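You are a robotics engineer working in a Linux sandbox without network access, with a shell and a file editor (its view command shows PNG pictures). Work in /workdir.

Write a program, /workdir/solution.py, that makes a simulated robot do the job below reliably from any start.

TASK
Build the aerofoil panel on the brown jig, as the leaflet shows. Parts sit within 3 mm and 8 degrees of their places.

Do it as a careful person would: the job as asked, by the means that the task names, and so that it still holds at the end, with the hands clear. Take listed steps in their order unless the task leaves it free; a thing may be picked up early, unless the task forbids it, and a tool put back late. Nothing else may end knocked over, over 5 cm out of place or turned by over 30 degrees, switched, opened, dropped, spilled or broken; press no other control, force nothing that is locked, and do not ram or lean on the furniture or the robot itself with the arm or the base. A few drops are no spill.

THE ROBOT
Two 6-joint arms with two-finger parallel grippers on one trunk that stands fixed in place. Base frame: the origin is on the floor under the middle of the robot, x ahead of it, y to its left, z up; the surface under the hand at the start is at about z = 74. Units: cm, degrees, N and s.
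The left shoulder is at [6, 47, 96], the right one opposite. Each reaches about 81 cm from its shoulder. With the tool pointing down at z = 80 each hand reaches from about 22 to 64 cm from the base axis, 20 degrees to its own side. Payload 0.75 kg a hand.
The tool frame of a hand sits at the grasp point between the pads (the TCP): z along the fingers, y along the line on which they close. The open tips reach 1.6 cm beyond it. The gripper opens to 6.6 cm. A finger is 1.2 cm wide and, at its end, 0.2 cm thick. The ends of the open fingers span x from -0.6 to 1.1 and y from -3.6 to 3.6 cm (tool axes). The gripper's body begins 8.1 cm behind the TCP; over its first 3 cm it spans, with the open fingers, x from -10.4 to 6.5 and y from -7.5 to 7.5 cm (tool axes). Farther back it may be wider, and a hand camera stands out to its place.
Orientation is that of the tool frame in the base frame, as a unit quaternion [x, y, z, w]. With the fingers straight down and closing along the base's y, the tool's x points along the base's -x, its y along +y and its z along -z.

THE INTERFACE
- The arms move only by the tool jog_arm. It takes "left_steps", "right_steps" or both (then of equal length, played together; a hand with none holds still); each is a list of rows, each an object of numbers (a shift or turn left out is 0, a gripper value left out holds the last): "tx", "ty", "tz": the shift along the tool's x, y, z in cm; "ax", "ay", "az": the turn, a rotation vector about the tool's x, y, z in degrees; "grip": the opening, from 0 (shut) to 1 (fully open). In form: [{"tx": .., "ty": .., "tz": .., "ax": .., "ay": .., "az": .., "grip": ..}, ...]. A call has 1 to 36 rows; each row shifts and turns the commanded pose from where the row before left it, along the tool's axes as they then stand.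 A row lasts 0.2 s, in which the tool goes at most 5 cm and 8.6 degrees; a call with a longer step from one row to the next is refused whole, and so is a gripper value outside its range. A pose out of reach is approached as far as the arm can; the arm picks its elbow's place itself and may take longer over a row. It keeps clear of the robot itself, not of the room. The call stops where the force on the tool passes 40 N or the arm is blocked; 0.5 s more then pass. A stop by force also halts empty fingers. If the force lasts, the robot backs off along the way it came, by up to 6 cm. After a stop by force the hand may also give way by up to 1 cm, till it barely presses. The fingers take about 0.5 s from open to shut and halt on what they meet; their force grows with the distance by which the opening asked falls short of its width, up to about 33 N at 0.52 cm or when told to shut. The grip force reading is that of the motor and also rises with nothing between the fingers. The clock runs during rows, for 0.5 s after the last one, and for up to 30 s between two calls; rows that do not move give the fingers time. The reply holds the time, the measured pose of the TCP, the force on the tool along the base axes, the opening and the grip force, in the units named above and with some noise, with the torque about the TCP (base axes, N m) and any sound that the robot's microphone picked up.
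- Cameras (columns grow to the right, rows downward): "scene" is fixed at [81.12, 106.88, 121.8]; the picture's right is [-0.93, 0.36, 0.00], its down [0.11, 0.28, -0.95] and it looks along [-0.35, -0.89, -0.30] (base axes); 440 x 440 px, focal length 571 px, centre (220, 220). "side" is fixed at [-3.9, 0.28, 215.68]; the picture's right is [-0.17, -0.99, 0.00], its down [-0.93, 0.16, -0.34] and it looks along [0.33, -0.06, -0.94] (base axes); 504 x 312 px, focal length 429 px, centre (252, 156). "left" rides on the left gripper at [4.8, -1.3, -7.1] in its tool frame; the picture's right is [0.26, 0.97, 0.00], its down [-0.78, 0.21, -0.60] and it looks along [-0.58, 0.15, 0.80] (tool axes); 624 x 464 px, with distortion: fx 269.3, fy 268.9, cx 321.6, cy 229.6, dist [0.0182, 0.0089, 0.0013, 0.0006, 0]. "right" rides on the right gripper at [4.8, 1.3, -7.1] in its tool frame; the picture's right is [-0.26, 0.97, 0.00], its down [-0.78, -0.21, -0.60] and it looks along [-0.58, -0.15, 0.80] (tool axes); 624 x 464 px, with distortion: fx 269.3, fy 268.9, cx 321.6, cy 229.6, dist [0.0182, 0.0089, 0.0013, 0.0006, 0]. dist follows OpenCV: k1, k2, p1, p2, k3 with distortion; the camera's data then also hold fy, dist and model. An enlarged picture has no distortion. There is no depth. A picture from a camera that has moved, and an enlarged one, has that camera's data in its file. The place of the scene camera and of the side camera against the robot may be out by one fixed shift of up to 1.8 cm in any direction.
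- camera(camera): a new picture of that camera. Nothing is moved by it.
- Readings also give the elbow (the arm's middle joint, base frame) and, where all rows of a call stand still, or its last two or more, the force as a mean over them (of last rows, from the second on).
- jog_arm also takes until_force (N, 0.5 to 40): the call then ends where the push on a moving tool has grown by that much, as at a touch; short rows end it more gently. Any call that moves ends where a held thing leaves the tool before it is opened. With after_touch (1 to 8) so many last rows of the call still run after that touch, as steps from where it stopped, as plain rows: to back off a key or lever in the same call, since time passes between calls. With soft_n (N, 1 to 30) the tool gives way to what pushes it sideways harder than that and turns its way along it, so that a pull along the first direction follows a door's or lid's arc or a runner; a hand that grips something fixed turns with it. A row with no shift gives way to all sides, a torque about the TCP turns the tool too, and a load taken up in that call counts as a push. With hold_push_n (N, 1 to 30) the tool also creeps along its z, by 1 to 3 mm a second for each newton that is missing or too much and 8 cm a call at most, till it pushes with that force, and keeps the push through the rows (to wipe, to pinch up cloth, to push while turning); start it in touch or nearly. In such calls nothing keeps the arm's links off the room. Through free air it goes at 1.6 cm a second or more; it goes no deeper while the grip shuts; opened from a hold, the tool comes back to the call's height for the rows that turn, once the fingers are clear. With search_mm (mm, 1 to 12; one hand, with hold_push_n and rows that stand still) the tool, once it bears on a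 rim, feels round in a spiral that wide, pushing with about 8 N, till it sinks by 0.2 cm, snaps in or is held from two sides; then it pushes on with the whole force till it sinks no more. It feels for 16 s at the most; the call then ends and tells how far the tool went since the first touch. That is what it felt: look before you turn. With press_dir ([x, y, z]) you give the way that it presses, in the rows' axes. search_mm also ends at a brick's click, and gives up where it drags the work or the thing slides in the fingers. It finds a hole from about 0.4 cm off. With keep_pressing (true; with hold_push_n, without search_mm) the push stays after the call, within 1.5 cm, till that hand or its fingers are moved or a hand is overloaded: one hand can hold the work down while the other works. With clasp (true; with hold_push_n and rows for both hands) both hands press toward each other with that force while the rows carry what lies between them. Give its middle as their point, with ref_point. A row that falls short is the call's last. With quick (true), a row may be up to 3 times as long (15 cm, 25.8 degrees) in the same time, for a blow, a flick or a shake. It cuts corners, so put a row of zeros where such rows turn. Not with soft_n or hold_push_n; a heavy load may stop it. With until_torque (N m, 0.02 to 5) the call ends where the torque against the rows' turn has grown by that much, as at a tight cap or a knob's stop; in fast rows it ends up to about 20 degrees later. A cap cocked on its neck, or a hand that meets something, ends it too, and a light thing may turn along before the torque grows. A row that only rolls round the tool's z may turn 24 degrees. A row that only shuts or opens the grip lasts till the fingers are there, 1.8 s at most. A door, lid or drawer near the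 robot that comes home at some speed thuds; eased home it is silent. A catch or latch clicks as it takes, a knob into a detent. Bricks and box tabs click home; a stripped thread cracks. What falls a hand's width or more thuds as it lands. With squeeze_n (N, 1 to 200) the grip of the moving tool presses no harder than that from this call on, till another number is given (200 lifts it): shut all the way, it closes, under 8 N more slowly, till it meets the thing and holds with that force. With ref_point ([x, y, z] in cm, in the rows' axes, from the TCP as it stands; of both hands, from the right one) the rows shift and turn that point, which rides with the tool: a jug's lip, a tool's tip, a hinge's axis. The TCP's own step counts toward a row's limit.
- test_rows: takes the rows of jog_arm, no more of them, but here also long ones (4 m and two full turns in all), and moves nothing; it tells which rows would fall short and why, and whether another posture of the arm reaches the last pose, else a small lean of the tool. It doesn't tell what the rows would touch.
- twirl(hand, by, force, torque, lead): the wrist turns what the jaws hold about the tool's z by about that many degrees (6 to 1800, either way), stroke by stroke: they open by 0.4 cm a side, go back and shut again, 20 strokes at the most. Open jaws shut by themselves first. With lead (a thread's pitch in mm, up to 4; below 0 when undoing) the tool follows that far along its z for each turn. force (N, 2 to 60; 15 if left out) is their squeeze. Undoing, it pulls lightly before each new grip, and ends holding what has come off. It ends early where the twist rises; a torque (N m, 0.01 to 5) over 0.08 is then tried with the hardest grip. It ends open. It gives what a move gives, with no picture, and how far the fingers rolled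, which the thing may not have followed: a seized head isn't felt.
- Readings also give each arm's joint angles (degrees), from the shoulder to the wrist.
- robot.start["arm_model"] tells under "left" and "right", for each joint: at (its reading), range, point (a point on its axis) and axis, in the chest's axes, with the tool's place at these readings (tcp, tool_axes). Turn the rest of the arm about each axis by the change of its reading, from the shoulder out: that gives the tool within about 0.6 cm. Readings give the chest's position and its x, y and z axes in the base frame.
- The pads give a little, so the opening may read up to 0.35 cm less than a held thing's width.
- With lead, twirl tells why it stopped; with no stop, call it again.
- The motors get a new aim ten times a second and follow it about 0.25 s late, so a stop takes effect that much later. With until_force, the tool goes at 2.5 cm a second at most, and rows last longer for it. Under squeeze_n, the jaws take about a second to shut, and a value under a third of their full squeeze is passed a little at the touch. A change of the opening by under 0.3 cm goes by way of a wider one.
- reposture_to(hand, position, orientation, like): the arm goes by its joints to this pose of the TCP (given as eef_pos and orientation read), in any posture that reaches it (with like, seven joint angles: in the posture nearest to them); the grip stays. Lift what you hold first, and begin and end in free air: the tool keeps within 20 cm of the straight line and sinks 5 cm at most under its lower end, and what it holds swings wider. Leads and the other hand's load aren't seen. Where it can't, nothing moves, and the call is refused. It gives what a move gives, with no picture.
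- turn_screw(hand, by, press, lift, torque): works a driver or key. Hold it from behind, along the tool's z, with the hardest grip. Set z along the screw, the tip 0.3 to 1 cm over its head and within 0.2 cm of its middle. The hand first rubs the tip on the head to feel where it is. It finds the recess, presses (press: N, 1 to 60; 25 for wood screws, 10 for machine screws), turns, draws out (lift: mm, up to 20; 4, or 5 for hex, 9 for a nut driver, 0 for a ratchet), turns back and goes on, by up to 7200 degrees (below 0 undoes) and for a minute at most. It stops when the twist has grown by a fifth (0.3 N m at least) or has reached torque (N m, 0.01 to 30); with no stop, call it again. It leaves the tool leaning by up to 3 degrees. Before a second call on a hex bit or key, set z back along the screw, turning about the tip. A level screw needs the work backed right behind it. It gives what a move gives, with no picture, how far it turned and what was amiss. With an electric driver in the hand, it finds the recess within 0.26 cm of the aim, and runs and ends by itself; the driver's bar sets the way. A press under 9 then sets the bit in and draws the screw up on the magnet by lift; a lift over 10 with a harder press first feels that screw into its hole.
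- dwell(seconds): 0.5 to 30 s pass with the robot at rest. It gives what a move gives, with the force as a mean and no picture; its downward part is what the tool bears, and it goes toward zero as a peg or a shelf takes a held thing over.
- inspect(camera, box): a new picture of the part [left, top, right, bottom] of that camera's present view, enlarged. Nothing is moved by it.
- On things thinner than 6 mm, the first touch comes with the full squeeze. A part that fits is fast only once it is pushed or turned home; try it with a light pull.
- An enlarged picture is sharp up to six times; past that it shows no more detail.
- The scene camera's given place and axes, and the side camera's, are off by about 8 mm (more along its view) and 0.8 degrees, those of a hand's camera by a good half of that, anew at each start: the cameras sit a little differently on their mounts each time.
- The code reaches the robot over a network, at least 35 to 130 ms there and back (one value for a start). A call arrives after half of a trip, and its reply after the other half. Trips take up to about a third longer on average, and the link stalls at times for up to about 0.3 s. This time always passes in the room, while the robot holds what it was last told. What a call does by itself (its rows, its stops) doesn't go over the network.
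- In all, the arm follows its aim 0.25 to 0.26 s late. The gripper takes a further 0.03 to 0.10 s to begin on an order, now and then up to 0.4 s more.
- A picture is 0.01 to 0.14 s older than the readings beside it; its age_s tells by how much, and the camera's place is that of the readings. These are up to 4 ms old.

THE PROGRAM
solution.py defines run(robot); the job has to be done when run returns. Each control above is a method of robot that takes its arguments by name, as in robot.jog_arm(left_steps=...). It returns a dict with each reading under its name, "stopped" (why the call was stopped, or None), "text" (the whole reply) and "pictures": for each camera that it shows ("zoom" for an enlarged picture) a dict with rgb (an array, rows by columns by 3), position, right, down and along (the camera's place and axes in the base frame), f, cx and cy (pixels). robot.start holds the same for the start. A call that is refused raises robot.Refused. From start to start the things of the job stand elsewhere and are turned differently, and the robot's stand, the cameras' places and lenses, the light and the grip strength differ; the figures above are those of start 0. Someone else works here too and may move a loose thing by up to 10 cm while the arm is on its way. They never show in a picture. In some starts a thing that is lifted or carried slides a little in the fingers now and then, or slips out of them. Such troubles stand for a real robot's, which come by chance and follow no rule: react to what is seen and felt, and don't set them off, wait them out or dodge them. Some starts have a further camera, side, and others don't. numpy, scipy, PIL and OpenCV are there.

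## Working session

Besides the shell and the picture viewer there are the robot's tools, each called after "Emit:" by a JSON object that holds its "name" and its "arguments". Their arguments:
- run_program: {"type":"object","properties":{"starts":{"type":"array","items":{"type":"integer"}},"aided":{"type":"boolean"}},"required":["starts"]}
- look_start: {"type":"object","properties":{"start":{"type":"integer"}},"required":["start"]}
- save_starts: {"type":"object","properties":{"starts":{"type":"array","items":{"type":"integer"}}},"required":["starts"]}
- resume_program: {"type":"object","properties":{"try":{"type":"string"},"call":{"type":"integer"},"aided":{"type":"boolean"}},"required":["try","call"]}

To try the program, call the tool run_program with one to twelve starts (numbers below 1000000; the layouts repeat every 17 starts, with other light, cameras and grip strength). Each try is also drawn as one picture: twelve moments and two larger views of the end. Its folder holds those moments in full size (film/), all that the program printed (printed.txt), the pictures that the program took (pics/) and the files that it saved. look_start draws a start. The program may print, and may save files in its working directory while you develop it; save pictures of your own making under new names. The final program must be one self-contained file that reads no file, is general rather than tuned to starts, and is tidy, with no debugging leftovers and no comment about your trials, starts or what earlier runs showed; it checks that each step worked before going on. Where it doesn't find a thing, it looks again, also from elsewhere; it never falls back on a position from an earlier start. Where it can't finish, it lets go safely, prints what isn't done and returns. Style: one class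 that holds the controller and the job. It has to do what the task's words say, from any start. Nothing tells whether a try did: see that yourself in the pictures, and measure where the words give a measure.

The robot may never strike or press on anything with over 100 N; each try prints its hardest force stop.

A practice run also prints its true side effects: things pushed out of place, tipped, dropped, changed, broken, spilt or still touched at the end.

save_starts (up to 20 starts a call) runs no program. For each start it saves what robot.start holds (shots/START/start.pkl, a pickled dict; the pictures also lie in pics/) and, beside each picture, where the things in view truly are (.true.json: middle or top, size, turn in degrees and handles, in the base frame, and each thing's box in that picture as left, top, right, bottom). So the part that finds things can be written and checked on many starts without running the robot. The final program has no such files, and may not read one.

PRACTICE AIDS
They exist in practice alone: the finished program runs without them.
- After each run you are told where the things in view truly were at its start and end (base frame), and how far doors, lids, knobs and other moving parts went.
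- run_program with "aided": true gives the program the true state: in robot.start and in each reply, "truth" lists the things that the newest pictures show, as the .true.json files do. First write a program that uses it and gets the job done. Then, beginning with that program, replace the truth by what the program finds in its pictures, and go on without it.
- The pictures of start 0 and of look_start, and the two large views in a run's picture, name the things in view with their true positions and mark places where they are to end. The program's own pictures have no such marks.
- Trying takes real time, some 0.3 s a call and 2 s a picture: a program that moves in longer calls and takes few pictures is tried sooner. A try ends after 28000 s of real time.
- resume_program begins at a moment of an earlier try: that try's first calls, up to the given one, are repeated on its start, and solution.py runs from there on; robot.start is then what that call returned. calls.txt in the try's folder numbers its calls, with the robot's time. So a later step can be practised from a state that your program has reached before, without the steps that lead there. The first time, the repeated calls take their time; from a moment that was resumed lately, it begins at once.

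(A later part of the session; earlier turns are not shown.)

Emit:
{"name": "run_program", "arguments": {"starts": [200,201,202,203,204,205,206,207,208,209,210,211]}}

```text
start 200: the program ran to its end; ended at 1370 s after 895 calls; force stops 0; side effects: none; picture: runs/033_start200/film.png
truly, at the start (base frame, cm): plywood rib middle [48.0, 34.1, 76.3], turned -90.0 degrees; plywood rib middle [48.0, 31.5, 76.3], turned -90.0 degrees; end rib middle [48.0, 28.9, 76.3], turned -90.0 degrees; plywood rib middle [48.0, 26.3, 76.3], turned -90.0 degrees; plywood rib middle [48.0, 23.7, 76.3], turned -90.0 degrees; plywood rib middle [48.0, 21.1, 76.3], turned -90.0 degrees; end rib middle [48.0, 18.5, 76.3], turned -90.0 degrees; plywood rib middle [48.0, 15.9, 76.3], turned -90.0 degrees; spruce spar middle [29.1, -8.0, 75.6], turned -90.0 degrees; spruce spar middle [36.4, -11.6, 75.6], turned -90.0 degrees; carbon tube middle [32.2, -8.0, 75.6], turned -90.0 degrees; foam nose block middle [58.2, -48.6, 75.3], turned 22.0 degrees; foam nose block middle [46.5, -32.6, 75.3], turned 5.0 degrees; foam nose block middle [32.4, -51.1, 75.3], turned -29.0 degrees; foam nose block middle [40.4, -55.0, 75.3], turned -4.0 degrees; foam nose block middle [42.8, -39.5, 75.3], turned 0.0 degrees
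truly, at the end (base frame, cm): plywood rib middle [49.5, -19.5, 76.5], turned -90.0 degrees; plywood rib middle [49.5, -14.9, 76.5], turned -90.0 degrees; end rib middle [49.5, -24.2, 76.5], turned -90.0 degrees; plywood rib middle [49.5, -10.3, 76.5], turned -90.0 degrees; plywood rib middle [49.5, 3.5, 76.5], turned -90.0 degrees; plywood rib middle [49.5, -1.1, 76.5], turned -90.0 degrees; end rib middle [49.5, 8.2, 76.5], turned -90.0 degrees; plywood rib middle [49.5, -5.7, 76.5], turned -90.0 degrees; spruce spar middle [46.0, -8.0, 76.2], turned 90.0 degrees; spruce spar middle [46.1, -8.0, 78.0], turned 90.0 degrees; carbon tube middle [52.2, -7.9, 77.1], turned 90.0 degrees; foam nose block middle [43.2, -3.3, 77.1], turned -90.0 degrees; foam nose block middle [43.2, -17.1, 77.1], turned -90.0 degrees; foam nose block middle [43.3, 1.2, 77.1], turned -90.0 degrees; foam nose block middle [43.2, 5.8, 77.1], turned -90.0 degrees; foam nose block middle [43.3, -12.6, 77.1], turned -90.0 degrees
The panel is built.

start 201: the program ran to its end; ended at 1219 s after 793 calls; force stops 0; side effects: none; picture: runs/033_start201/film.png
truly, at the start (base frame, cm): plywood rib middle [53.0, 29.1, 76.3], turned -90.0 degrees; plywood rib middle [53.0, 26.5, 76.3], turned -90.0 degrees; end rib middle [53.0, 23.9, 76.3], turned -90.0 degrees; plywood rib middle [53.0, 21.3, 76.3], turned -90.0 degrees; plywood rib middle [53.0, 18.7, 76.3], turned -90.0 degrees; plywood rib middle [53.0, 16.1, 76.3], turned -90.0 degrees; end rib middle [53.0, 13.5, 76.3], turned -90.0 degrees; plywood rib middle [53.0, 10.9, 76.3], turned -90.0 degrees; spruce spar middle [34.1, -13.0, 75.6], turned -90.0 degrees; spruce spar middle [40.1, -13.0, 75.6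], turned -90.0 degrees; carbon tube middle [37.2, -13.0, 75.6], turned -90.0 degrees; foam nose block middle [48.4, -61.4, 75.3], turned 30.0 degrees; foam nose block middle [57.7, -40.3, 75.3], turned 21.0 degrees; foam nose block middle [40.4, -59.4, 75.3], turned -64.0 degrees; foam nose block middle [61.3, -58.2, 75.3], turned -170.0 degrees; foam nose block middle [54.4, -48.5, 75.3], turned 146.0 degrees
truly, at the end (base frame, cm): plywood rib middle [54.5, -15.3, 76.5], turned -90.0 degrees; plywood rib middle [54.5, -10.7, 76.5], turned -90.0 degrees; end rib middle [54.5, 3.2, 76.5], turned -90.0 degrees; plywood rib middle [54.5, -6.1, 76.5], turned -90.0 degrees; plywood rib middle [54.5, -19.9, 76.5], turned -90.0 degrees; plywood rib middle [54.5, -1.5, 76.5], turned -90.0 degrees; end rib middle [54.5, -29.2, 76.5], turned -90.0 degrees; plywood rib middle [54.5, -24.5, 76.5], turned -90.0 degrees; spruce spar middle [51.0, -13.0, 76.2], turned 90.0 degrees; spruce spar middle [51.1, -13.1, 78.0], turned -90.0 degrees; carbon tube middle [57.2, -13.1, 77.1], turned 90.0 degrees; foam nose block middle [48.1, -3.7, 77.1], turned -90.0 degrees; foam nose block middle [48.2, -26.8, 77.1], turned -90.0 degrees; foam nose block middle [48.3, -8.3, 77.1], turned -90.0 degrees; foam nose block middle [48.2, -22.1, 77.1], turned -90.0 degrees; foam nose block middle [48.3, 0.8, 77.1], turned -90.0 degrees
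The panel is built.

start 202: the program ran to its end; ended at 1402 s after 943 calls; force stops 0; side effects: none; picture: runs/033_start202/film.png
truly, at the start (base frame, cm): plywood rib middle [58.0, 34.1, 76.3], turned -90.0 degrees; plywood rib middle [58.0, 31.5, 76.3], turned -90.0 degrees; end rib middle [58.0, 28.9, 76.3], turned -90.0 degrees; plywood rib middle [58.0, 26.3, 76.3], turned -90.0 degrees; plywood rib middle [58.0, 23.7, 76.3], turned -90.0 degrees; plywood rib middle [58.0, 21.1, 76.3], turned -90.0 degrees; end rib middle [58.0, 18.5, 76.3], turned -90.0 degrees; plywood rib middle [58.0, 15.9, 76.3], turned -90.0 degrees; spruce spar middle [39.1, -8.0, 75.6], turned -90.0 degrees; spruce spar middle [45.1, -8.0, 75.6], turned -90.0 degrees; carbon tube middle [42.2, -8.0, 75.6], turned -90.0 degrees; foam nose block middle [49.1, -43.2, 75.3], turned 100.0 degrees; foam nose block middle [70.0, -31.6, 75.3], turned 56.0 degrees; foam nose block middle [71.2, -50.7, 75.3], turned -61.0 degrees; foam nose block middle [53.0, -34.1, 75.3], turned -147.0 degrees; foam nose block middle [40.2, -34.8, 75.3], turned 8.0 degrees
truly, at the end (base frame, cm): plywood rib middle [59.5, -19.5, 76.5], turned -90.0 degrees; plywood rib middle [59.5, -14.9, 76.5], turned -90.0 degrees; end rib middle [59.5, -24.2, 76.5], turned -90.0 degrees; plywood rib middle [59.5, -10.3, 76.5], turned -90.0 degrees; plywood rib middle [59.5, -5.7, 76.5], turned -90.0 degrees; plywood rib middle [59.5, 3.5, 76.5], turned -90.0 degrees; end rib middle [59.5, 8.2, 76.5], turned -90.0 degrees; plywood rib middle [59.5, -1.1, 76.5], turned -90.0 degrees; spruce spar middle [56.0, -8.0, 76.2], turned -90.0 degrees; spruce spar middle [56.1, -8.0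, 78.0], turned -90.0 degrees; carbon tube middle [62.3, -8.0, 77.1], turned -90.0 degrees; foam nose block middle [53.2, -12.7, 77.1], turned -90.0 degrees; foam nose block middle [53.2, 5.8, 77.1], turned -90.0 degrees; foam nose block middle [53.2, -3.3, 77.1], turned -90.0 degrees; foam nose block middle [53.1, -21.7, 77.1], turned -90.0 degrees; foam nose block middle [53.3, -17.2, 77.1], turned -90.0 degrees
a foam block is not where it was
The panel is built.

start 203: the program ran to its end; ended at 1128 s after 803 calls; force stops 0; side effects: none; picture: runs/033_start203/film.png
truly, at the start (base frame, cm): plywood rib middle [48.0, 29.1, 76.3], turned -90.0 degrees; plywood rib middle [48.0, 26.5, 76.3], turned -90.0 degrees; end rib middle [48.0, 23.9, 76.3], turned -90.0 degrees; plywood rib middle [48.0, 21.3, 76.3], turned -90.0 degrees; plywood rib middle [48.0, 18.7, 76.3], turned -90.0 degrees; plywood rib middle [48.0, 16.1, 76.3], turned -90.0 degrees; end rib middle [48.0, 13.5, 76.3], turned -90.0 degrees; plywood rib middle [48.0, 10.9, 76.3], turned -90.0 degrees; spruce spar middle [26.9, -12.5, 74.4], turned -91.0 degrees; spruce spar middle [35.1, -13.0, 75.6], turned -90.0 degrees; carbon tube middle [32.2, -13.0, 75.6], turned -90.0 degrees; foam nose block middle [57.7, -52.2, 75.3], turned -101.0 degrees; foam nose block middle [37.1, -42.0, 75.3], turned 103.0 degrees; foam nose block middle [28.6, -45.9, 75.3], turned -74.0 degrees; foam nose block middle [62.6, -43.1, 75.3], turned -137.0 degrees; foam nose block middle [53.4, -62.4, 75.3], turned -35.0 degrees
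truly, at the end (base frame, cm): plywood rib middle [49.5, -15.3, 76.5], turned -90.0 degrees; plywood rib middle [49.5, -10.7, 76.5], turned -90.0 degrees; end rib middle [49.5, 3.2, 76.5], turned -90.0 degrees; plywood rib middle [49.5, -1.5, 76.5], turned -90.0 degrees; plywood rib middle [49.5, -6.1, 76.5], turned -90.0 degrees; plywood rib middle [49.5, -19.9, 76.5], turned -90.0 degrees; end rib middle [49.5, -29.2, 76.5], turned -90.0 degrees; plywood rib middle [49.5, -24.5, 76.5], turned -90.0 degrees; spruce spar middle [46.1, -12.9, 78.0], turned -90.0 degrees; spruce spar middle [46.0, -12.9, 76.2], turned -90.0 degrees; carbon tube middle [52.2, -12.8, 77.1], turned -90.0 degrees; foam nose block middle [43.3, -17.6, 77.1], turned -90.0 degrees; foam nose block middle [43.3, -22.1, 77.1], turned -90.0 degrees; foam nose block middle [43.3, -3.7, 77.1], turned -90.0 degrees; foam nose block middle [43.3, -26.7, 77.1], turned -90.0 degrees; foam nose block middle [43.2, 0.9, 77.1], turned -90.0 degrees
The panel is built.

start 204: the program ran to its end; ended at 1302 s after 863 calls; force stops 0; side effects: none; picture: runs/033_start204/film.png
truly, at the start (base frame, cm): plywood rib middle [48.0, 34.1, 76.3], turned -90.0 degrees; plywood rib middle [48.0, 31.5, 76.3], turned -90.0 degrees; end rib middle [48.0, 28.9, 76.3], turned -90.0 degrees; plywood rib middle [48.0, 26.3, 76.3], turned -90.0 degrees; plywood rib middle [48.0, 23.7, 76.3], turned -90.0 degrees; plywood rib middle [48.0, 21.1, 76.3], turned -90.0 degrees; end rib middle [48.0, 18.5, 76.3], turned -90.0 degrees; plywood rib middle [48.0, 15.9, 76.3], turned -90.0 degrees; spruce spar middle [26.0, -8.5, 74.4], turned -88.0 degrees; spruce spar middle [35.1,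 -8.0, 75.6], turned -90.0 degrees; carbon tube middle [32.2, -8.0, 75.6], turned -90.0 degrees; foam nose block middle [58.3, -56.5, 75.3], turned -106.0 degrees; foam nose block middle [71.0, -41.5, 75.3], turned 154.0 degrees; foam nose block middle [33.3, -57.7, 75.3], turned 122.0 degrees; foam nose block middle [57.2, -36.3, 75.3], turned 99.0 degrees; foam nose block middle [42.7, -57.1, 75.3], turned 92.0 degrees
truly, at the end (base frame, cm): plywood rib middle [49.5, -14.9, 76.5], turned -90.0 degrees; plywood rib middle [49.5, -10.3, 76.5], turned -90.0 degrees; end rib middle [49.5, 8.2, 76.5], turned -90.0 degrees; plywood rib middle [49.5, 3.5, 76.5], turned -90.0 degrees; plywood rib middle [49.5, -1.1, 76.5], turned -90.0 degrees; plywood rib middle [49.5, -5.7, 76.5], turned -90.0 degrees; end rib middle [49.5, -24.2, 76.5], turned -90.0 degrees; plywood rib middle [49.5, -19.5, 76.5], turned -90.0 degrees; spruce spar middle [46.1, -7.8, 78.0], turned 90.0 degrees; spruce spar middle [46.0, -8.1, 76.2], turned 90.0 degrees; carbon tube middle [52.2, -7.8, 77.1], turned 90.0 degrees; foam nose block middle [43.2, 5.8, 77.1], turned -90.0 degrees; foam nose block middle [43.3, 1.3, 77.1], turned -90.0 degrees; foam nose block middle [43.3, -3.3, 77.1], turned -90.0 degrees; foam nose block middle [43.2, -17.3, 77.1], turned -90.0 degrees; foam nose block middle [43.3, -12.7, 77.1], turned -90.0 degrees
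The panel is built.

start 205: the program ran to its end; ended at 1114 s after 778 calls; force stops 0; side effects: none; picture: runs/033_start205/film.png
truly, at the start (base frame, cm): plywood rib middle [48.0, 34.1, 76.3], turned -90.0 degrees; plywood rib middle [48.0, 31.5, 76.3], turned -90.0 degrees; end rib middle [48.0, 28.9, 76.3], turned -90.0 degrees; plywood rib middle [48.0, 26.3, 76.3], turned -90.0 degrees; plywood rib middle [48.0, 23.7, 76.3], turned -90.0 degrees; plywood rib middle [48.0, 21.1, 76.3], turned -90.0 degrees; end rib middle [48.0, 18.5, 76.3], turned -90.0 degrees; plywood rib middle [48.0, 15.9, 76.3], turned -90.0 degrees; spruce spar middle [26.6, -11.5, 74.4], turned -90.0 degrees; spruce spar middle [37.1, -3.7, 75.1], turned -93.0 degrees; carbon tube middle [32.2, -8.0, 75.6], turned -90.0 degrees; foam nose block middle [59.4, -41.7, 75.3], turned 14.0 degrees; foam nose block middle [51.4, -33.9, 75.3], turned 23.0 degrees; foam nose block middle [50.3, -50.4, 75.3], turned -97.0 degrees; foam nose block middle [33.4, -30.4, 75.3], turned 157.0 degrees; foam nose block middle [49.1, -43.2, 75.3], turned -142.0 degrees
truly, at the end (base frame, cm): plywood rib middle [49.5, -19.5, 76.5], turned -90.0 degrees; plywood rib middle [49.5, -14.9, 76.5], turned -90.0 degrees; end rib middle [49.5, 8.2, 76.5], turned -90.0 degrees; plywood rib middle [49.5, -10.3, 76.5], turned -90.0 degrees; plywood rib middle [49.5, 3.5, 76.5], turned -90.0 degrees; plywood rib middle [49.5, -1.1, 76.5], turned -90.0 degrees; end rib middle [49.5, -24.2, 76.5], turned -90.0 degrees; plywood rib middle [49.5, -5.7, 76.5], turned -90.0 degrees; spruce spar middle [46.0, -7.8, 78.0], turned 90.0 degrees; spruce spar middle [46.0, -8.0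, 76.2], turned -90.0 degrees; carbon tube middle [52.2, -8.2, 77.1], turned 90.0 degrees; foam nose block middle [43.1, -21.8, 77.1], turned -90.0 degrees; foam nose block middle [43.3, -12.7, 77.1], turned -90.0 degrees; foam nose block middle [43.1, 5.8, 77.1], turned -90.0 degrees; foam nose block middle [43.3, -3.3, 77.1], turned -90.0 degrees; foam nose block middle [43.2, -17.2, 77.1], turned -90.0 degrees
The panel is built.

start 206: the program ran to its end; ended at 1352 s after 908 calls; force stops 0; side effects: none; picture: runs/033_start206/film.png
truly, at the start (base frame, cm): plywood rib middle [58.0, 34.1, 76.3], turned -90.0 degrees; plywood rib middle [58.0, 31.5, 76.3], turned -90.0 degrees; end rib middle [58.0, 28.9, 76.3], turned -90.0 degrees; plywood rib middle [58.0, 26.3, 76.3], turned -90.0 degrees; plywood rib middle [58.0, 23.7, 76.3], turned -90.0 degrees; plywood rib middle [58.0, 21.1, 76.3], turned -90.0 degrees; end rib middle [58.0, 18.5, 76.3], turned -90.0 degrees; plywood rib middle [58.0, 15.9, 76.3], turned -90.0 degrees; spruce spar middle [39.1, -8.0, 75.6], turned -90.0 degrees; spruce spar middle [47.1, -8.5, 74.4], turned -91.0 degrees; carbon tube middle [42.2, -8.0, 75.6], turned -90.0 degrees; foam nose block middle [40.8, -38.4, 75.3], turned 92.0 degrees; foam nose block middle [64.8, -36.7, 75.3], turned 75.0 degrees; foam nose block middle [46.2, -45.0, 75.3], turned -103.0 degrees; foam nose block middle [68.5, -46.1, 75.3], turned -94.0 degrees; foam nose block middle [54.4, -42.7, 75.3], turned 21.0 degrees
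truly, at the end (base frame, cm): plywood rib middle [59.5, -19.5, 76.5], turned -90.0 degrees; plywood rib middle [59.5, -14.9, 76.5], turned -90.0 degrees; end rib middle [59.5, -24.2, 76.5], turned -90.0 degrees; plywood rib middle [59.5, -10.3, 76.5], turned -90.0 degrees; plywood rib middle [59.5, -5.7, 76.5], turned -90.0 degrees; plywood rib middle [59.5, 3.5, 76.5], turned -90.0 degrees; end rib middle [59.5, 8.2, 76.5], turned -90.0 degrees; plywood rib middle [59.5, -1.1, 76.5], turned -90.0 degrees; spruce spar middle [56.0, -7.9, 76.2], turned -90.0 degrees; spruce spar middle [56.1, -7.8, 78.0], turned -90.0 degrees; carbon tube middle [62.3, -7.8, 77.1], turned -90.0 degrees; foam nose block middle [53.2, -12.7, 77.1], turned -90.0 degrees; foam nose block middle [53.2, 1.3, 77.1], turned -90.0 degrees; foam nose block middle [53.2, 5.8, 77.1], turned -90.0 degrees; foam nose block middle [53.3, -3.3, 77.1], turned -90.0 degrees; foam nose block middle [53.2, -21.7, 77.1], turned -90.0 degrees
the fingers did not close on a part
The panel is built.

start 207: the program ran to its end; ended at 1302 s after 858 calls; force stops 0; side effects: none; picture: runs/033_start207/film.png
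truly, at the start (base frame, cm): plywood rib middle [53.0, 34.1, 76.3], turned -90.0 degrees; plywood rib middle [53.0, 31.5, 76.3], turned -90.0 degrees; end rib middle [53.0, 28.9, 76.3], turned -90.0 degrees; plywood rib middle [53.0, 26.3, 76.3], turned -90.0 degrees; plywood rib middle [53.0, 23.7, 76.3], turned -90.0 degrees; plywood rib middle [53.0, 21.1, 76.3], turned -90.0 degrees; end rib middle [53.0, 18.5, 76.3], turned -90.0 degrees; plywood rib middle [53.0, 15.9, 76.3], turned -90.0 degrees; spruce spar middle [34.1, -8.0, 75.6], turned -90.0 degrees; spruce spar middle [40.1, -8.0, 75.6], turned -90.0 degrees; carbon tube middle [37.2, -8.0, 75.6], turned -90.0 degrees; foam nose block middle [37.8, -54.3, 75.3], turned -110.0 degrees; foam nose block middle [65.3, -48.1, 75.3], turned 8.0 degrees; foam nose block middle [71.2, -41.3, 75.3], turned 74.0 degrees; foam nose block middle [38.9, -32.4, 75.3], turned -36.0 degrees; foam nose block middle [50.8, -31.0, 75.3], turned 15.0 degrees
truly, at the end (base frame, cm): plywood rib middle [54.5, -14.9, 76.5], turned -90.0 degrees; plywood rib middle [54.5, -10.3, 76.5], turned -90.0 degrees; end rib middle [54.5, 8.2, 76.5], turned -90.0 degrees; plywood rib middle [54.5, -5.7, 76.5], turned -90.0 degrees; plywood rib middle [54.5, -1.1, 76.5], turned -90.0 degrees; plywood rib middle [54.5, 3.5, 76.5], turned -90.0 degrees; end rib middle [54.5, -24.2, 76.5], turned -90.0 degrees; plywood rib middle [54.5, -19.5, 76.5], turned -90.0 degrees; spruce spar middle [51.0, -8.1, 76.2], turned 90.0 degrees; spruce spar middle [51.0, -7.9, 78.0], turned -90.0 degrees; carbon tube middle [57.2, -8.1, 77.1], turned 90.0 degrees; foam nose block middle [48.3, -3.3, 77.1], turned -90.0 degrees; foam nose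 block middle [48.2, 5.8, 77.1], turned -90.0 degrees; foam nose block middle [48.3, 1.3, 77.1], turned -90.0 degrees; foam nose block middle [48.2, -12.6, 77.1], turned -90.0 degrees; foam nose block middle [48.2, -21.8, 77.1], turned -90.0 degrees
The panel is built.

start 208: the program ran to its end; ended at 1289 s after 825 calls; force stops 0; side effects: none; picture: runs/033_start208/film.png
truly, at the start (base frame, cm): plywood rib middle [48.0, 29.1, 76.3], turned -90.0 degrees; plywood rib middle [48.0, 26.5, 76.3], turned -90.0 degrees; end rib middle [48.0, 23.9, 76.3], turned -90.0 degrees; plywood rib middle [48.0, 21.3, 76.3], turned -90.0 degrees; plywood rib middle [48.0, 18.7, 76.3], turned -90.0 degrees; plywood rib middle [48.0, 16.1, 76.3], turned -90.0 degrees; end rib middle [48.0, 13.5, 76.3], turned -90.0 degrees; plywood rib middle [48.0, 10.9, 76.3], turned -90.0 degrees; spruce spar middle [26.6, -12.8, 74.4], turned -90.0 degrees; spruce spar middle [35.1, -13.0, 75.6], turned -90.0 degrees; carbon tube middle [32.2, -13.0, 75.6], turned -90.0 degrees; foam nose block middle [38.3, -37.6, 75.3], turned -64.0 degrees; foam nose block middle [47.6, -39.5, 75.3], turned -142.0 degrees; foam nose block middle [53.9, -49.3, 75.3], turned -145.0 degrees; foam nose block middle [61.5, -35.7, 75.3], turned 69.0 degrees; foam nose block middle [67.4, -49.1, 75.3], turned -56.0 degrees
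truly, at the end (base frame, cm): plywood rib middle [49.5, -10.7, 76.5], turned -90.0 degrees; plywood rib middle [49.5, -15.3, 76.5], turned -90.0 degrees; end rib middle [49.5, 3.2, 76.5], turned -90.0 degrees; plywood rib middle [49.5, -1.5, 76.5], turned -90.0 degrees; plywood rib middle [49.5, -6.1, 76.5], turned -90.0 degrees; plywood rib middle [49.5, -19.9, 76.5], turned -90.0 degrees; end rib middle [49.5, -29.2, 76.5], turned -90.0 degrees; plywood rib middle [49.5, -24.5, 76.5], turned -90.0 degrees; spruce spar middle [46.0, -13.0, 76.2], turned -90.0 degrees; spruce spar middle [46.0, -13.0, 78.0], turned -90.0 degrees; carbon tube middle [52.1, -13.0, 77.1], turned -90.0 degrees; foam nose block middle [43.3, 0.8, 77.1], turned -90.0 degrees; foam nose block middle [43.3, -17.7, 77.1], turned -90.0 degrees; foam nose block middle [43.3, -22.3, 77.1], turned -90.0 degrees; foam nose block middle [43.3, -8.4, 77.1], turned -90.0 degrees; foam nose block middle [43.2, -3.9, 77.1], turned -90.0 degrees
The panel is built.

start 209: the program ran to its end; ended at 54 s after 33 calls; force stops 0; side effects: none; picture: runs/033_start209/film.png
truly, at the start (base frame, cm): plywood rib middle [48.0, 34.1, 76.3], turned -90.0 degrees; plywood rib middle [48.0, 31.5, 76.3], turned -90.0 degrees; end rib middle [48.0, 28.9, 76.3], turned -90.0 degrees; plywood rib middle [48.0, 26.3, 76.3], turned -90.0 degrees; plywood rib middle [48.0, 23.7, 76.3], turned -90.0 degrees; plywood rib middle [48.0, 21.1, 76.3], turned -90.0 degrees; end rib middle [48.0, 18.5, 76.3], turned -90.0 degrees; plywood rib middle [48.0, 15.9, 76.3], turned -90.0 degrees; spruce spar middle [28.4, -8.0, 75.6], turned -94.0 degrees; spruce spar middle [37.6, -7.8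, 74.4], turned -89.0 degrees; carbon tube middle [32.2, -8.0, 75.6], turned -90.0 degrees; foam nose block middle [45.7, -55.2, 75.3], turned 90.0 degrees; foam nose block middle [68.0, -40.4, 75.3], turned -135.0 degrees; foam nose block middle [61.7, -52.9, 75.3], turned 105.0 degrees; foam nose block middle [57.1, -41.9, 75.3], turned 7.0 degrees; foam nose block middle [34.3, -57.7, 75.3], turned -83.0 degrees
truly, at the end (base frame, cm): plywood rib middle [48.0, 34.1, 76.3], turned -90.0 degrees; plywood rib middle [48.0, 31.5, 76.3], turned -90.0 degrees; end rib middle [48.0, 28.9, 76.3], turned -90.0 degrees; plywood rib middle [48.0, 26.3, 76.3], turned -90.0 degrees; plywood rib middle [48.0, 23.7, 76.3], turned -90.0 degrees; plywood rib middle [48.0, 21.1, 76.3], turned -90.0 degrees; end rib middle [48.0, 18.5, 76.3], turned -90.0 degrees; plywood rib middle [48.0, 15.9, 76.3], turned -90.0 degrees; spruce spar middle [28.4, -8.0, 75.6], turned -94.0 degrees; spruce spar middle [37.6, -7.8, 74.4], turned -89.0 degrees; carbon tube middle [32.2, -8.0, 75.6], turned -90.0 degrees; foam nose block middle [45.7, -55.2, 75.3], turned 90.0 degrees; foam nose block middle [68.0, -40.4, 75.3], turned -135.0 degrees; foam nose block middle [61.7, -52.9, 75.3], turned 105.0 degrees; foam nose block middle [57.1, -41.9, 75.3], turned 7.0 degrees; foam nose block middle [34.3, -57.7, 75.3], turned -83.0 degrees
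the left arm has no view of a place
Not done: spruce spar (part 1), end rib (part 2), plywood rib (part 3), plywood rib (part 4), plywood rib (part 5), plywood rib (part 6), plywood rib (part 7), plywood rib (part 8), end rib (part 9), foam block (part 10), foam block (part 11), foam block (part 12), foam block (part 13), foam block (part 14), foam block (part 15), tray (part 16), servo (part 17), spruce spar (part 18), carbon tube (part 19), pitot block (part 20)

start 210: the program ran to its end; ended at 1253 s after 839 calls; force stops 0; side effects: none; picture: runs/033_start210/film.png
truly, at the start (base frame, cm): plywood rib middle [48.0, 34.1, 76.3], turned -90.0 degrees; plywood rib middle [48.0, 31.5, 76.3], turned -90.0 degrees; end rib middle [48.0, 28.9, 76.3], turned -90.0 degrees; plywood rib middle [48.0, 26.3, 76.3], turned -90.0 degrees; plywood rib middle [48.0, 23.7, 76.3], turned -90.0 degrees; plywood rib middle [48.0, 21.1, 76.3], turned -90.0 degrees; end rib middle [48.0, 18.5, 76.3], turned -90.0 degrees; plywood rib middle [48.0, 15.9, 76.3], turned -90.0 degrees; spruce spar middle [29.1, -8.0, 75.6], turned -90.0 degrees; spruce spar middle [37.9, -8.6, 74.4], turned -91.0 degrees; carbon tube middle [32.2, -8.0, 75.6], turned -90.0 degrees; foam nose block middle [33.8, -30.3, 75.3], turned 108.0 degrees; foam nose block middle [48.2, -34.0, 75.3], turned 1.0 degrees; foam nose block middle [40.7, -33.4, 75.3], turned 91.0 degrees; foam nose block middle [41.9, -40.3, 75.3], turned 7.0 degrees; foam nose block middle [58.6, -39.2, 75.3], turned 179.0 degrees
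truly, at the end (base frame, cm): plywood rib middle [49.5, -14.9, 76.5], turned -90.0 degrees; plywood rib middle [49.5, -10.3, 76.5], turned -90.0 degrees; end rib middle [49.5, 8.2, 76.5], turned -90.0 degrees; plywood rib middle [49.5, 3.5, 76.5], turned -90.0 degrees; plywood rib middle [49.5, -1.1, 76.5], turned -90.0 degrees; plywood rib middle [49.5, -5.7, 76.5], turned -90.0 degrees; end rib middle [49.5, -24.2, 76.5], turned -90.0 degrees; plywood rib middle [49.5, -19.5, 76.5], turned -90.0 degrees; spruce spar middle [46.0, -7.9, 76.2], turned 90.0 degrees; spruce spar middle [46.0, -8.0, 78.0], turned 90.0 degrees; carbon tube middle [52.2, -8.0, 77.1], turned 90.0 degrees; foam nose block middle [43.3, 1.3, 77.1], turned -90.0 degrees; foam nose block middle [43.3, -17.3, 77.1], turned -90.0 degrees; foam nose block middle [43.3, -3.3, 77.1], turned -90.0 degrees; foam nose block middle [43.2, -12.7, 77.1], turned -90.0 degrees; foam nose block middle [43.3, -21.9, 77.1], turned -90.0 degrees
The panel is built.

start 211: the program ran to its end; ended at 1288 s after 869 calls; force stops 0; side effects: none; picture: runs/033_start211/film.png
truly, at the start (base frame, cm): plywood rib middle [53.0, 29.1, 76.3], turned -90.0 degrees; plywood rib middle [53.0, 26.5, 76.3], turned -90.0 degrees; end rib middle [53.0, 23.9, 76.3], turned -90.0 degrees; plywood rib middle [53.0, 21.3, 76.3], turned -90.0 degrees; plywood rib middle [53.0, 18.7, 76.3], turned -90.0 degrees; plywood rib middle [53.0, 16.1, 76.3], turned -90.0 degrees; end rib middle [53.0, 13.5, 76.3], turned -90.0 degrees; plywood rib middle [53.0, 10.9, 76.3], turned -90.0 degrees; spruce spar middle [34.1, -13.0, 75.6], turned -90.0 degrees; spruce spar middle [40.1, -13.0,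 75.6], turned -90.0 degrees; carbon tube middle [37.2, -13.0, 75.6], turned -90.0 degrees; foam nose block middle [32.7, -40.3, 75.3], turned -73.0 degrees; foam nose block middle [43.1, -40.3, 75.3], turned -13.0 degrees; foam nose block middle [56.3, -39.5, 75.3], turned 68.0 degrees; foam nose block middle [45.5, -51.7, 75.3], turned 119.0 degrees; foam nose block middle [42.5, -61.4, 75.3], turned -57.0 degrees
truly, at the end (base frame, cm): plywood rib middle [54.5, -15.3, 76.5], turned -90.0 degrees; plywood rib middle [54.5, -10.7, 76.5], turned -90.0 degrees; end rib middle [54.5, 3.2, 76.5], turned -90.0 degrees; plywood rib middle [54.5, -6.1, 76.5], turned -90.0 degrees; plywood rib middle [54.5, -1.5, 76.5], turned -90.0 degrees; plywood rib middle [54.5, -19.9, 76.5], turned -90.0 degrees; end rib middle [54.5, -29.2, 76.5], turned -90.0 degrees; plywood rib middle [54.5, -24.5, 76.5], turned -90.0 degrees; spruce spar middle [51.0, -13.0, 76.2], turned 90.0 degrees; spruce spar middle [51.1, -12.9, 78.0], turned -90.0 degrees; carbon tube middle [57.2, -12.9, 77.1], turned 90.0 degrees; foam nose block middle [48.2, -3.7, 77.1], turned -90.0 degrees; foam nose block middle [48.3, -22.2, 77.1], turned -90.0 degrees; foam nose block middle [48.2, -17.6, 77.1], turned -90.0 degrees; foam nose block middle [48.1, -26.8, 77.1], turned -90.0 degrees; foam nose block middle [48.1, 0.8, 77.1], turned -90.0 degrees
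The panel is built.
```

```bash
cd /workdir; python dev/fin.py 033; cut -c1-170 runs/033_start209/calls.txt | tail -22; ls runs/033_start209/pics | grep png
```

```text
12 17.6 s jog_arm
13 17.7 s camera
14 20.8 s jog_arm
15 20.9 s camera
16 24.0 s jog_arm
17 24.1 s camera
18 27.5 s jog_arm
19 27.6 s camera
20 35.1 s jog_arm
21 39.7 s jog_arm
22 39.9 s camera
23 41.4 s jog_arm
24 41.5 s camera
25 43.2 s jog_arm
26 43.3 s camera
27 44.8 s jog_arm
28 44.9 s camera
29 46.5 s jog_arm
30 46.6 s camera
31 49.1 s jog_arm
32 49.2 s camera
33 54.3 s jog_arm
000_left.png
000_right.png
000_scene.png
000_side.png
006_right.png
008_right.png
011_right.png
013_right.png
016_right.png
018_right.png
021_right.png
023_right.png
027_left.png
030_left.png
032_left.png
034_left.png
037_left.png
039_left.png
```

View /workdir/tmp/m.png

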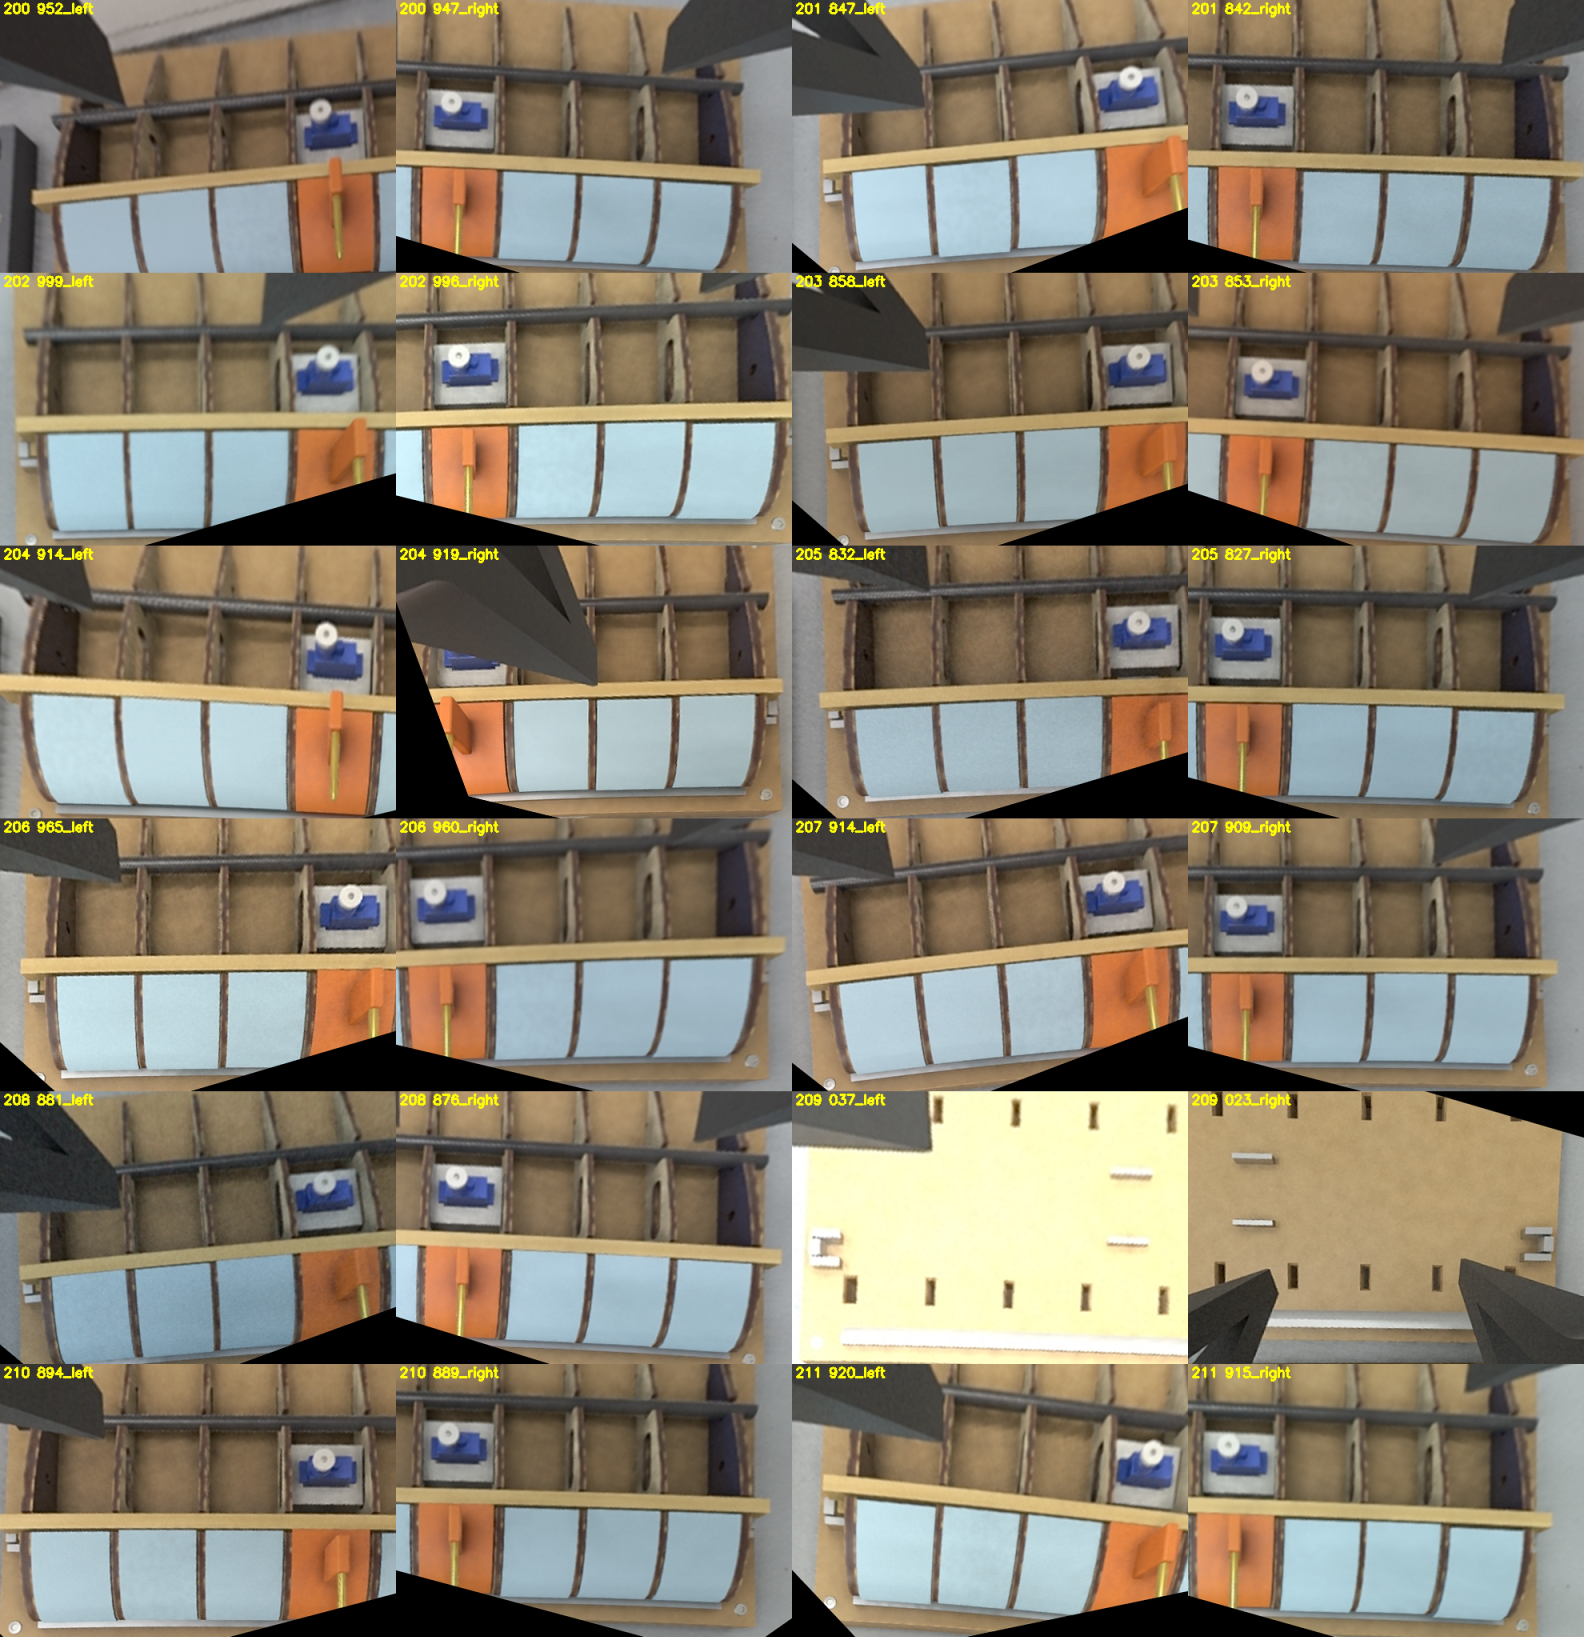

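```bash
cd /workdir; python - <<'P'
from PIL import Image
import numpy as np
fs=['000_left','000_right','006_right','027_left','030_left','032_left','034_left','037_left','039_left']
ims=[Image.open(f'runs/033_start209/pics/{f}.png').convert('RGB').resize((520,387)) for f in fs]
M=Image.new('RGB',(520*3,387*3))
for k,i in enumerate(ims): M.paste(i,(k%3*520,k//3*387))
M.save('tmp/m.png')
import glob
for r in sorted(glob.glob('runs/03[123]_start*')):
    o=[]
    for c in ('left','right'):
        f=sorted(glob.glob(r+f'/pics/*_{c}.png'),key=lambda f:int(f.split('/')[-1].split('_')[0]))[1];a=np.array(Image.open(f).convert('RGB'));o.append(f'{a.mean():.0f} {(a.max(2)>253).mean():.2f}')
    print(r[5:],o,end='; ')
P
```

```text
031_start100 ['98 0.00', '100 0.00']; 031_start101 ['113 0.00', '109 0.00']; 031_start102 ['108 0.00', '96 0.00']; 031_start103 ['92 0.00', '102 0.00']; 031_start104 ['108 0.00', '119 0.00']; 031_start105 ['111 0.00', '108 0.00']; 031_start106 ['107 0.00', '107 0.00']; 031_start107 ['113 0.00', '127 0.00']; 031_start108 ['92 0.00', '111 0.00']; 031_start11 ['107 0.00', '106 0.00']; 031_start2 ['98 0.00', '116 0.00']; 031_start6 ['97 0.00', '79 0.00']; 032_start110 ['119 0.00', '111 0.00']; 032_start111 ['113 0.00', '130 0.00']; 032_start112 ['109 0.00', '97 0.00']; 032_start113 ['107 0.00', '111 0.00']; 032_start114 ['92 0.00', '103 0.00']; 032_start115 ['100 0.00', '110 0.00']; 032_start116 ['113 0.00', '118 0.00']; 032_start117 ['118 0.00', '129 0.01']; 033_start200 ['88 0.00', '110 0.00']; 033_start201 ['125 0.00', '108 0.00']; 033_start202 ['118 0.00', '129 0.00']; 033_start203 ['96 0.00', '102 0.00']; 033_start204 ['121 0.00', '131 0.00']; 033_start205 ['111 0.00', '106 0.00']; 033_start206 ['125 0.01', '104 0.00']; 033_start207 ['117 0.00', '109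 0.00']; 033_start208 ['105 0.00', '118 0.00']; 033_start209 ['179 0.49', '115 0.00']; 033_start210 ['116 0.00', '99 0.00']; 033_start211 ['132 0.00', '121 0.00']; 
```

View /workdir/tmp/m.png

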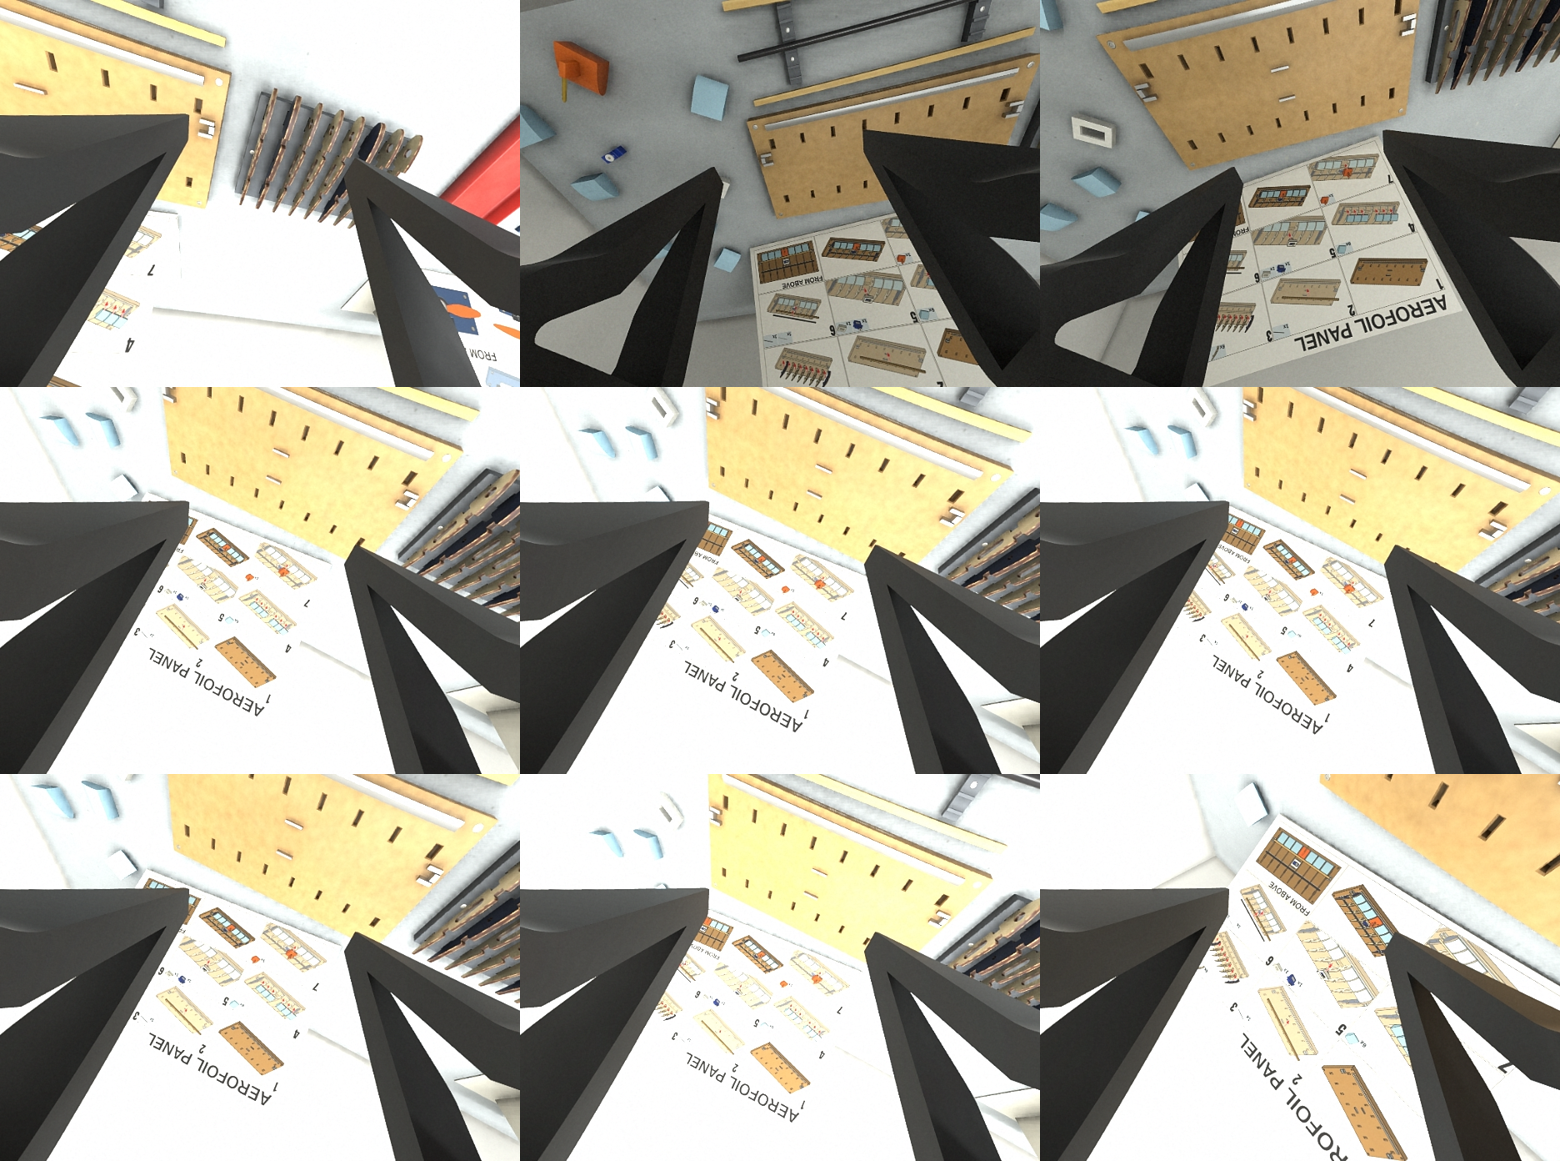

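Emit:
{"name": "save_starts", "arguments": {"starts": [1000,1001,1002,1003,1004,1005,1006,1007,1008,1009,1010,1011,1012,1013,1014,1015,1016,1017,1018,1019]}}

```text
shots/1000: start.pkl, pics/000_scene.true.json, pics/000_right.true.json, pics/000_left.true.json, pics/000_side.true.json
shots/1001: start.pkl, pics/000_scene.true.json, pics/000_right.true.json, pics/000_left.true.json, pics/000_side.true.json
shots/1002: start.pkl, pics/000_scene.true.json, pics/000_right.true.json, pics/000_left.true.json, pics/000_side.true.json
shots/1003: start.pkl, pics/000_scene.true.json, pics/000_right.true.json, pics/000_left.true.json, pics/000_side.true.json
shots/1004: start.pkl, pics/000_scene.true.json, pics/000_right.true.json, pics/000_left.true.json, pics/000_side.true.json
shots/1005: start.pkl, pics/000_scene.true.json, pics/000_right.true.json, pics/000_left.true.json, pics/000_side.true.json
shots/1006: start.pkl, pics/000_scene.true.json, pics/000_right.true.json, pics/000_left.true.json, pics/000_side.true.json
shots/1007: start.pkl, pics/000_scene.true.json, pics/000_right.true.json, pics/000_left.true.json, pics/000_side.true.json
shots/1008: start.pkl, pics/000_scene.true.json, pics/000_right.true.json, pics/000_left.true.json, pics/000_side.true.json
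shots/1009: start.pkl, pics/000_scene.true.json, pics/000_right.true.json, pics/000_left.true.json, pics/000_side.true.json
shots/1010: start.pkl, pics/000_scene.true.json, pics/000_right.true.json, pics/000_left.true.json, pics/000_side.true.json
shots/1011: start.pkl, pics/000_scene.true.json, pics/000_right.true.json, pics/000_left.true.json, pics/000_side.true.json
shots/1012: start.pkl, pics/000_scene.true.json, pics/000_right.true.json, pics/000_left.true.json, pics/000_side.true.json
shots/1013: start.pkl, pics/000_scene.true.json, pics/000_right.true.json, pics/000_left.true.json, pics/000_side.true.json
shots/1014: start.pkl, pics/000_scene.true.json, pics/000_right.true.json, pics/000_left.true.json, pics/000_side.true.json
shots/1015: start.pkl, pics/000_scene.true.json, pics/000_right.true.json, pics/000_left.true.json, pics/000_side.true.json
shots/1016: start.pkl, pics/000_scene.true.json, pics/000_right.true.json, pics/000_left.true.json, pics/000_side.true.json
shots/1017: start.pkl, pics/000_scene.true.json, pics/000_right.true.json, pics/000_left.true.json, pics/000_side.true.json
shots/1018: start.pkl, pics/000_scene.true.json, pics/000_right.true.json, pics/000_left.true.json, pics/000_side.true.json
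shots/1019: start.pkl, pics/000_scene.true.json, pics/000_right.true.json, pics/000_left.true.json, pics/000_side.true.json
```

Emit:
{"name": "save_starts", "arguments": {"starts": [1020,1021,1022,1023,1024,1025,1026,1027,1028,1029,1030,1031,1032,1033,1034,1035,1036,1037,1038,1039]}}

```text
shots/1020: start.pkl, pics/000_scene.true.json, pics/000_right.true.json, pics/000_left.true.json, pics/000_side.true.json
shots/1021: start.pkl, pics/000_scene.true.json, pics/000_right.true.json, pics/000_left.true.json, pics/000_side.true.json
shots/1022: start.pkl, pics/000_scene.true.json, pics/000_right.true.json, pics/000_left.true.json, pics/000_side.true.json
shots/1023: start.pkl, pics/000_scene.true.json, pics/000_right.true.json, pics/000_left.true.json, pics/000_side.true.json
shots/1024: start.pkl, pics/000_scene.true.json, pics/000_right.true.json, pics/000_left.true.json, pics/000_side.true.json
shots/1025: start.pkl, pics/000_scene.true.json, pics/000_right.true.json, pics/000_left.true.json, pics/000_side.true.json
shots/1026: start.pkl, pics/000_scene.true.json, pics/000_right.true.json, pics/000_left.true.json, pics/000_side.true.json
shots/1027: start.pkl, pics/000_scene.true.json, pics/000_right.true.json, pics/000_left.true.json, pics/000_side.true.json
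shots/1028: start.pkl, pics/000_scene.true.json, pics/000_right.true.json, pics/000_left.true.json, pics/000_side.true.json
shots/1029: start.pkl, pics/000_scene.true.json, pics/000_right.true.json, pics/000_left.true.json, pics/000_side.true.json
shots/1030: start.pkl, pics/000_scene.true.json, pics/000_right.true.json, pics/000_left.true.json, pics/000_side.true.json
shots/1031: start.pkl, pics/000_scene.true.json, pics/000_right.true.json, pics/000_left.true.json, pics/000_side.true.json
shots/1032: start.pkl, pics/000_scene.true.json, pics/000_right.true.json, pics/000_left.true.json, pics/000_side.true.json
shots/1033: start.pkl, pics/000_scene.true.json, pics/000_right.true.json, pics/000_left.true.json, pics/000_side.true.json
shots/1034: start.pkl, pics/000_scene.true.json, pics/000_right.true.json, pics/000_left.true.json, pics/000_side.true.json
shots/1035: start.pkl, pics/000_scene.true.json, pics/000_right.true.json, pics/000_left.true.json, pics/000_side.true.json
shots/1036: start.pkl, pics/000_scene.true.json, pics/000_right.true.json, pics/000_left.true.json, pics/000_side.true.json
shots/1037: start.pkl, pics/000_scene.true.json, pics/000_right.true.json, pics/000_left.true.json, pics/000_side.true.json
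shots/1038: start.pkl, pics/000_scene.true.json, pics/000_right.true.json, pics/000_left.true.json, pics/000_side.true.json
shots/1039: start.pkl, pics/000_scene.true.json, pics/000_right.true.json, pics/000_left.true.json, pics/000_side.true.json
```

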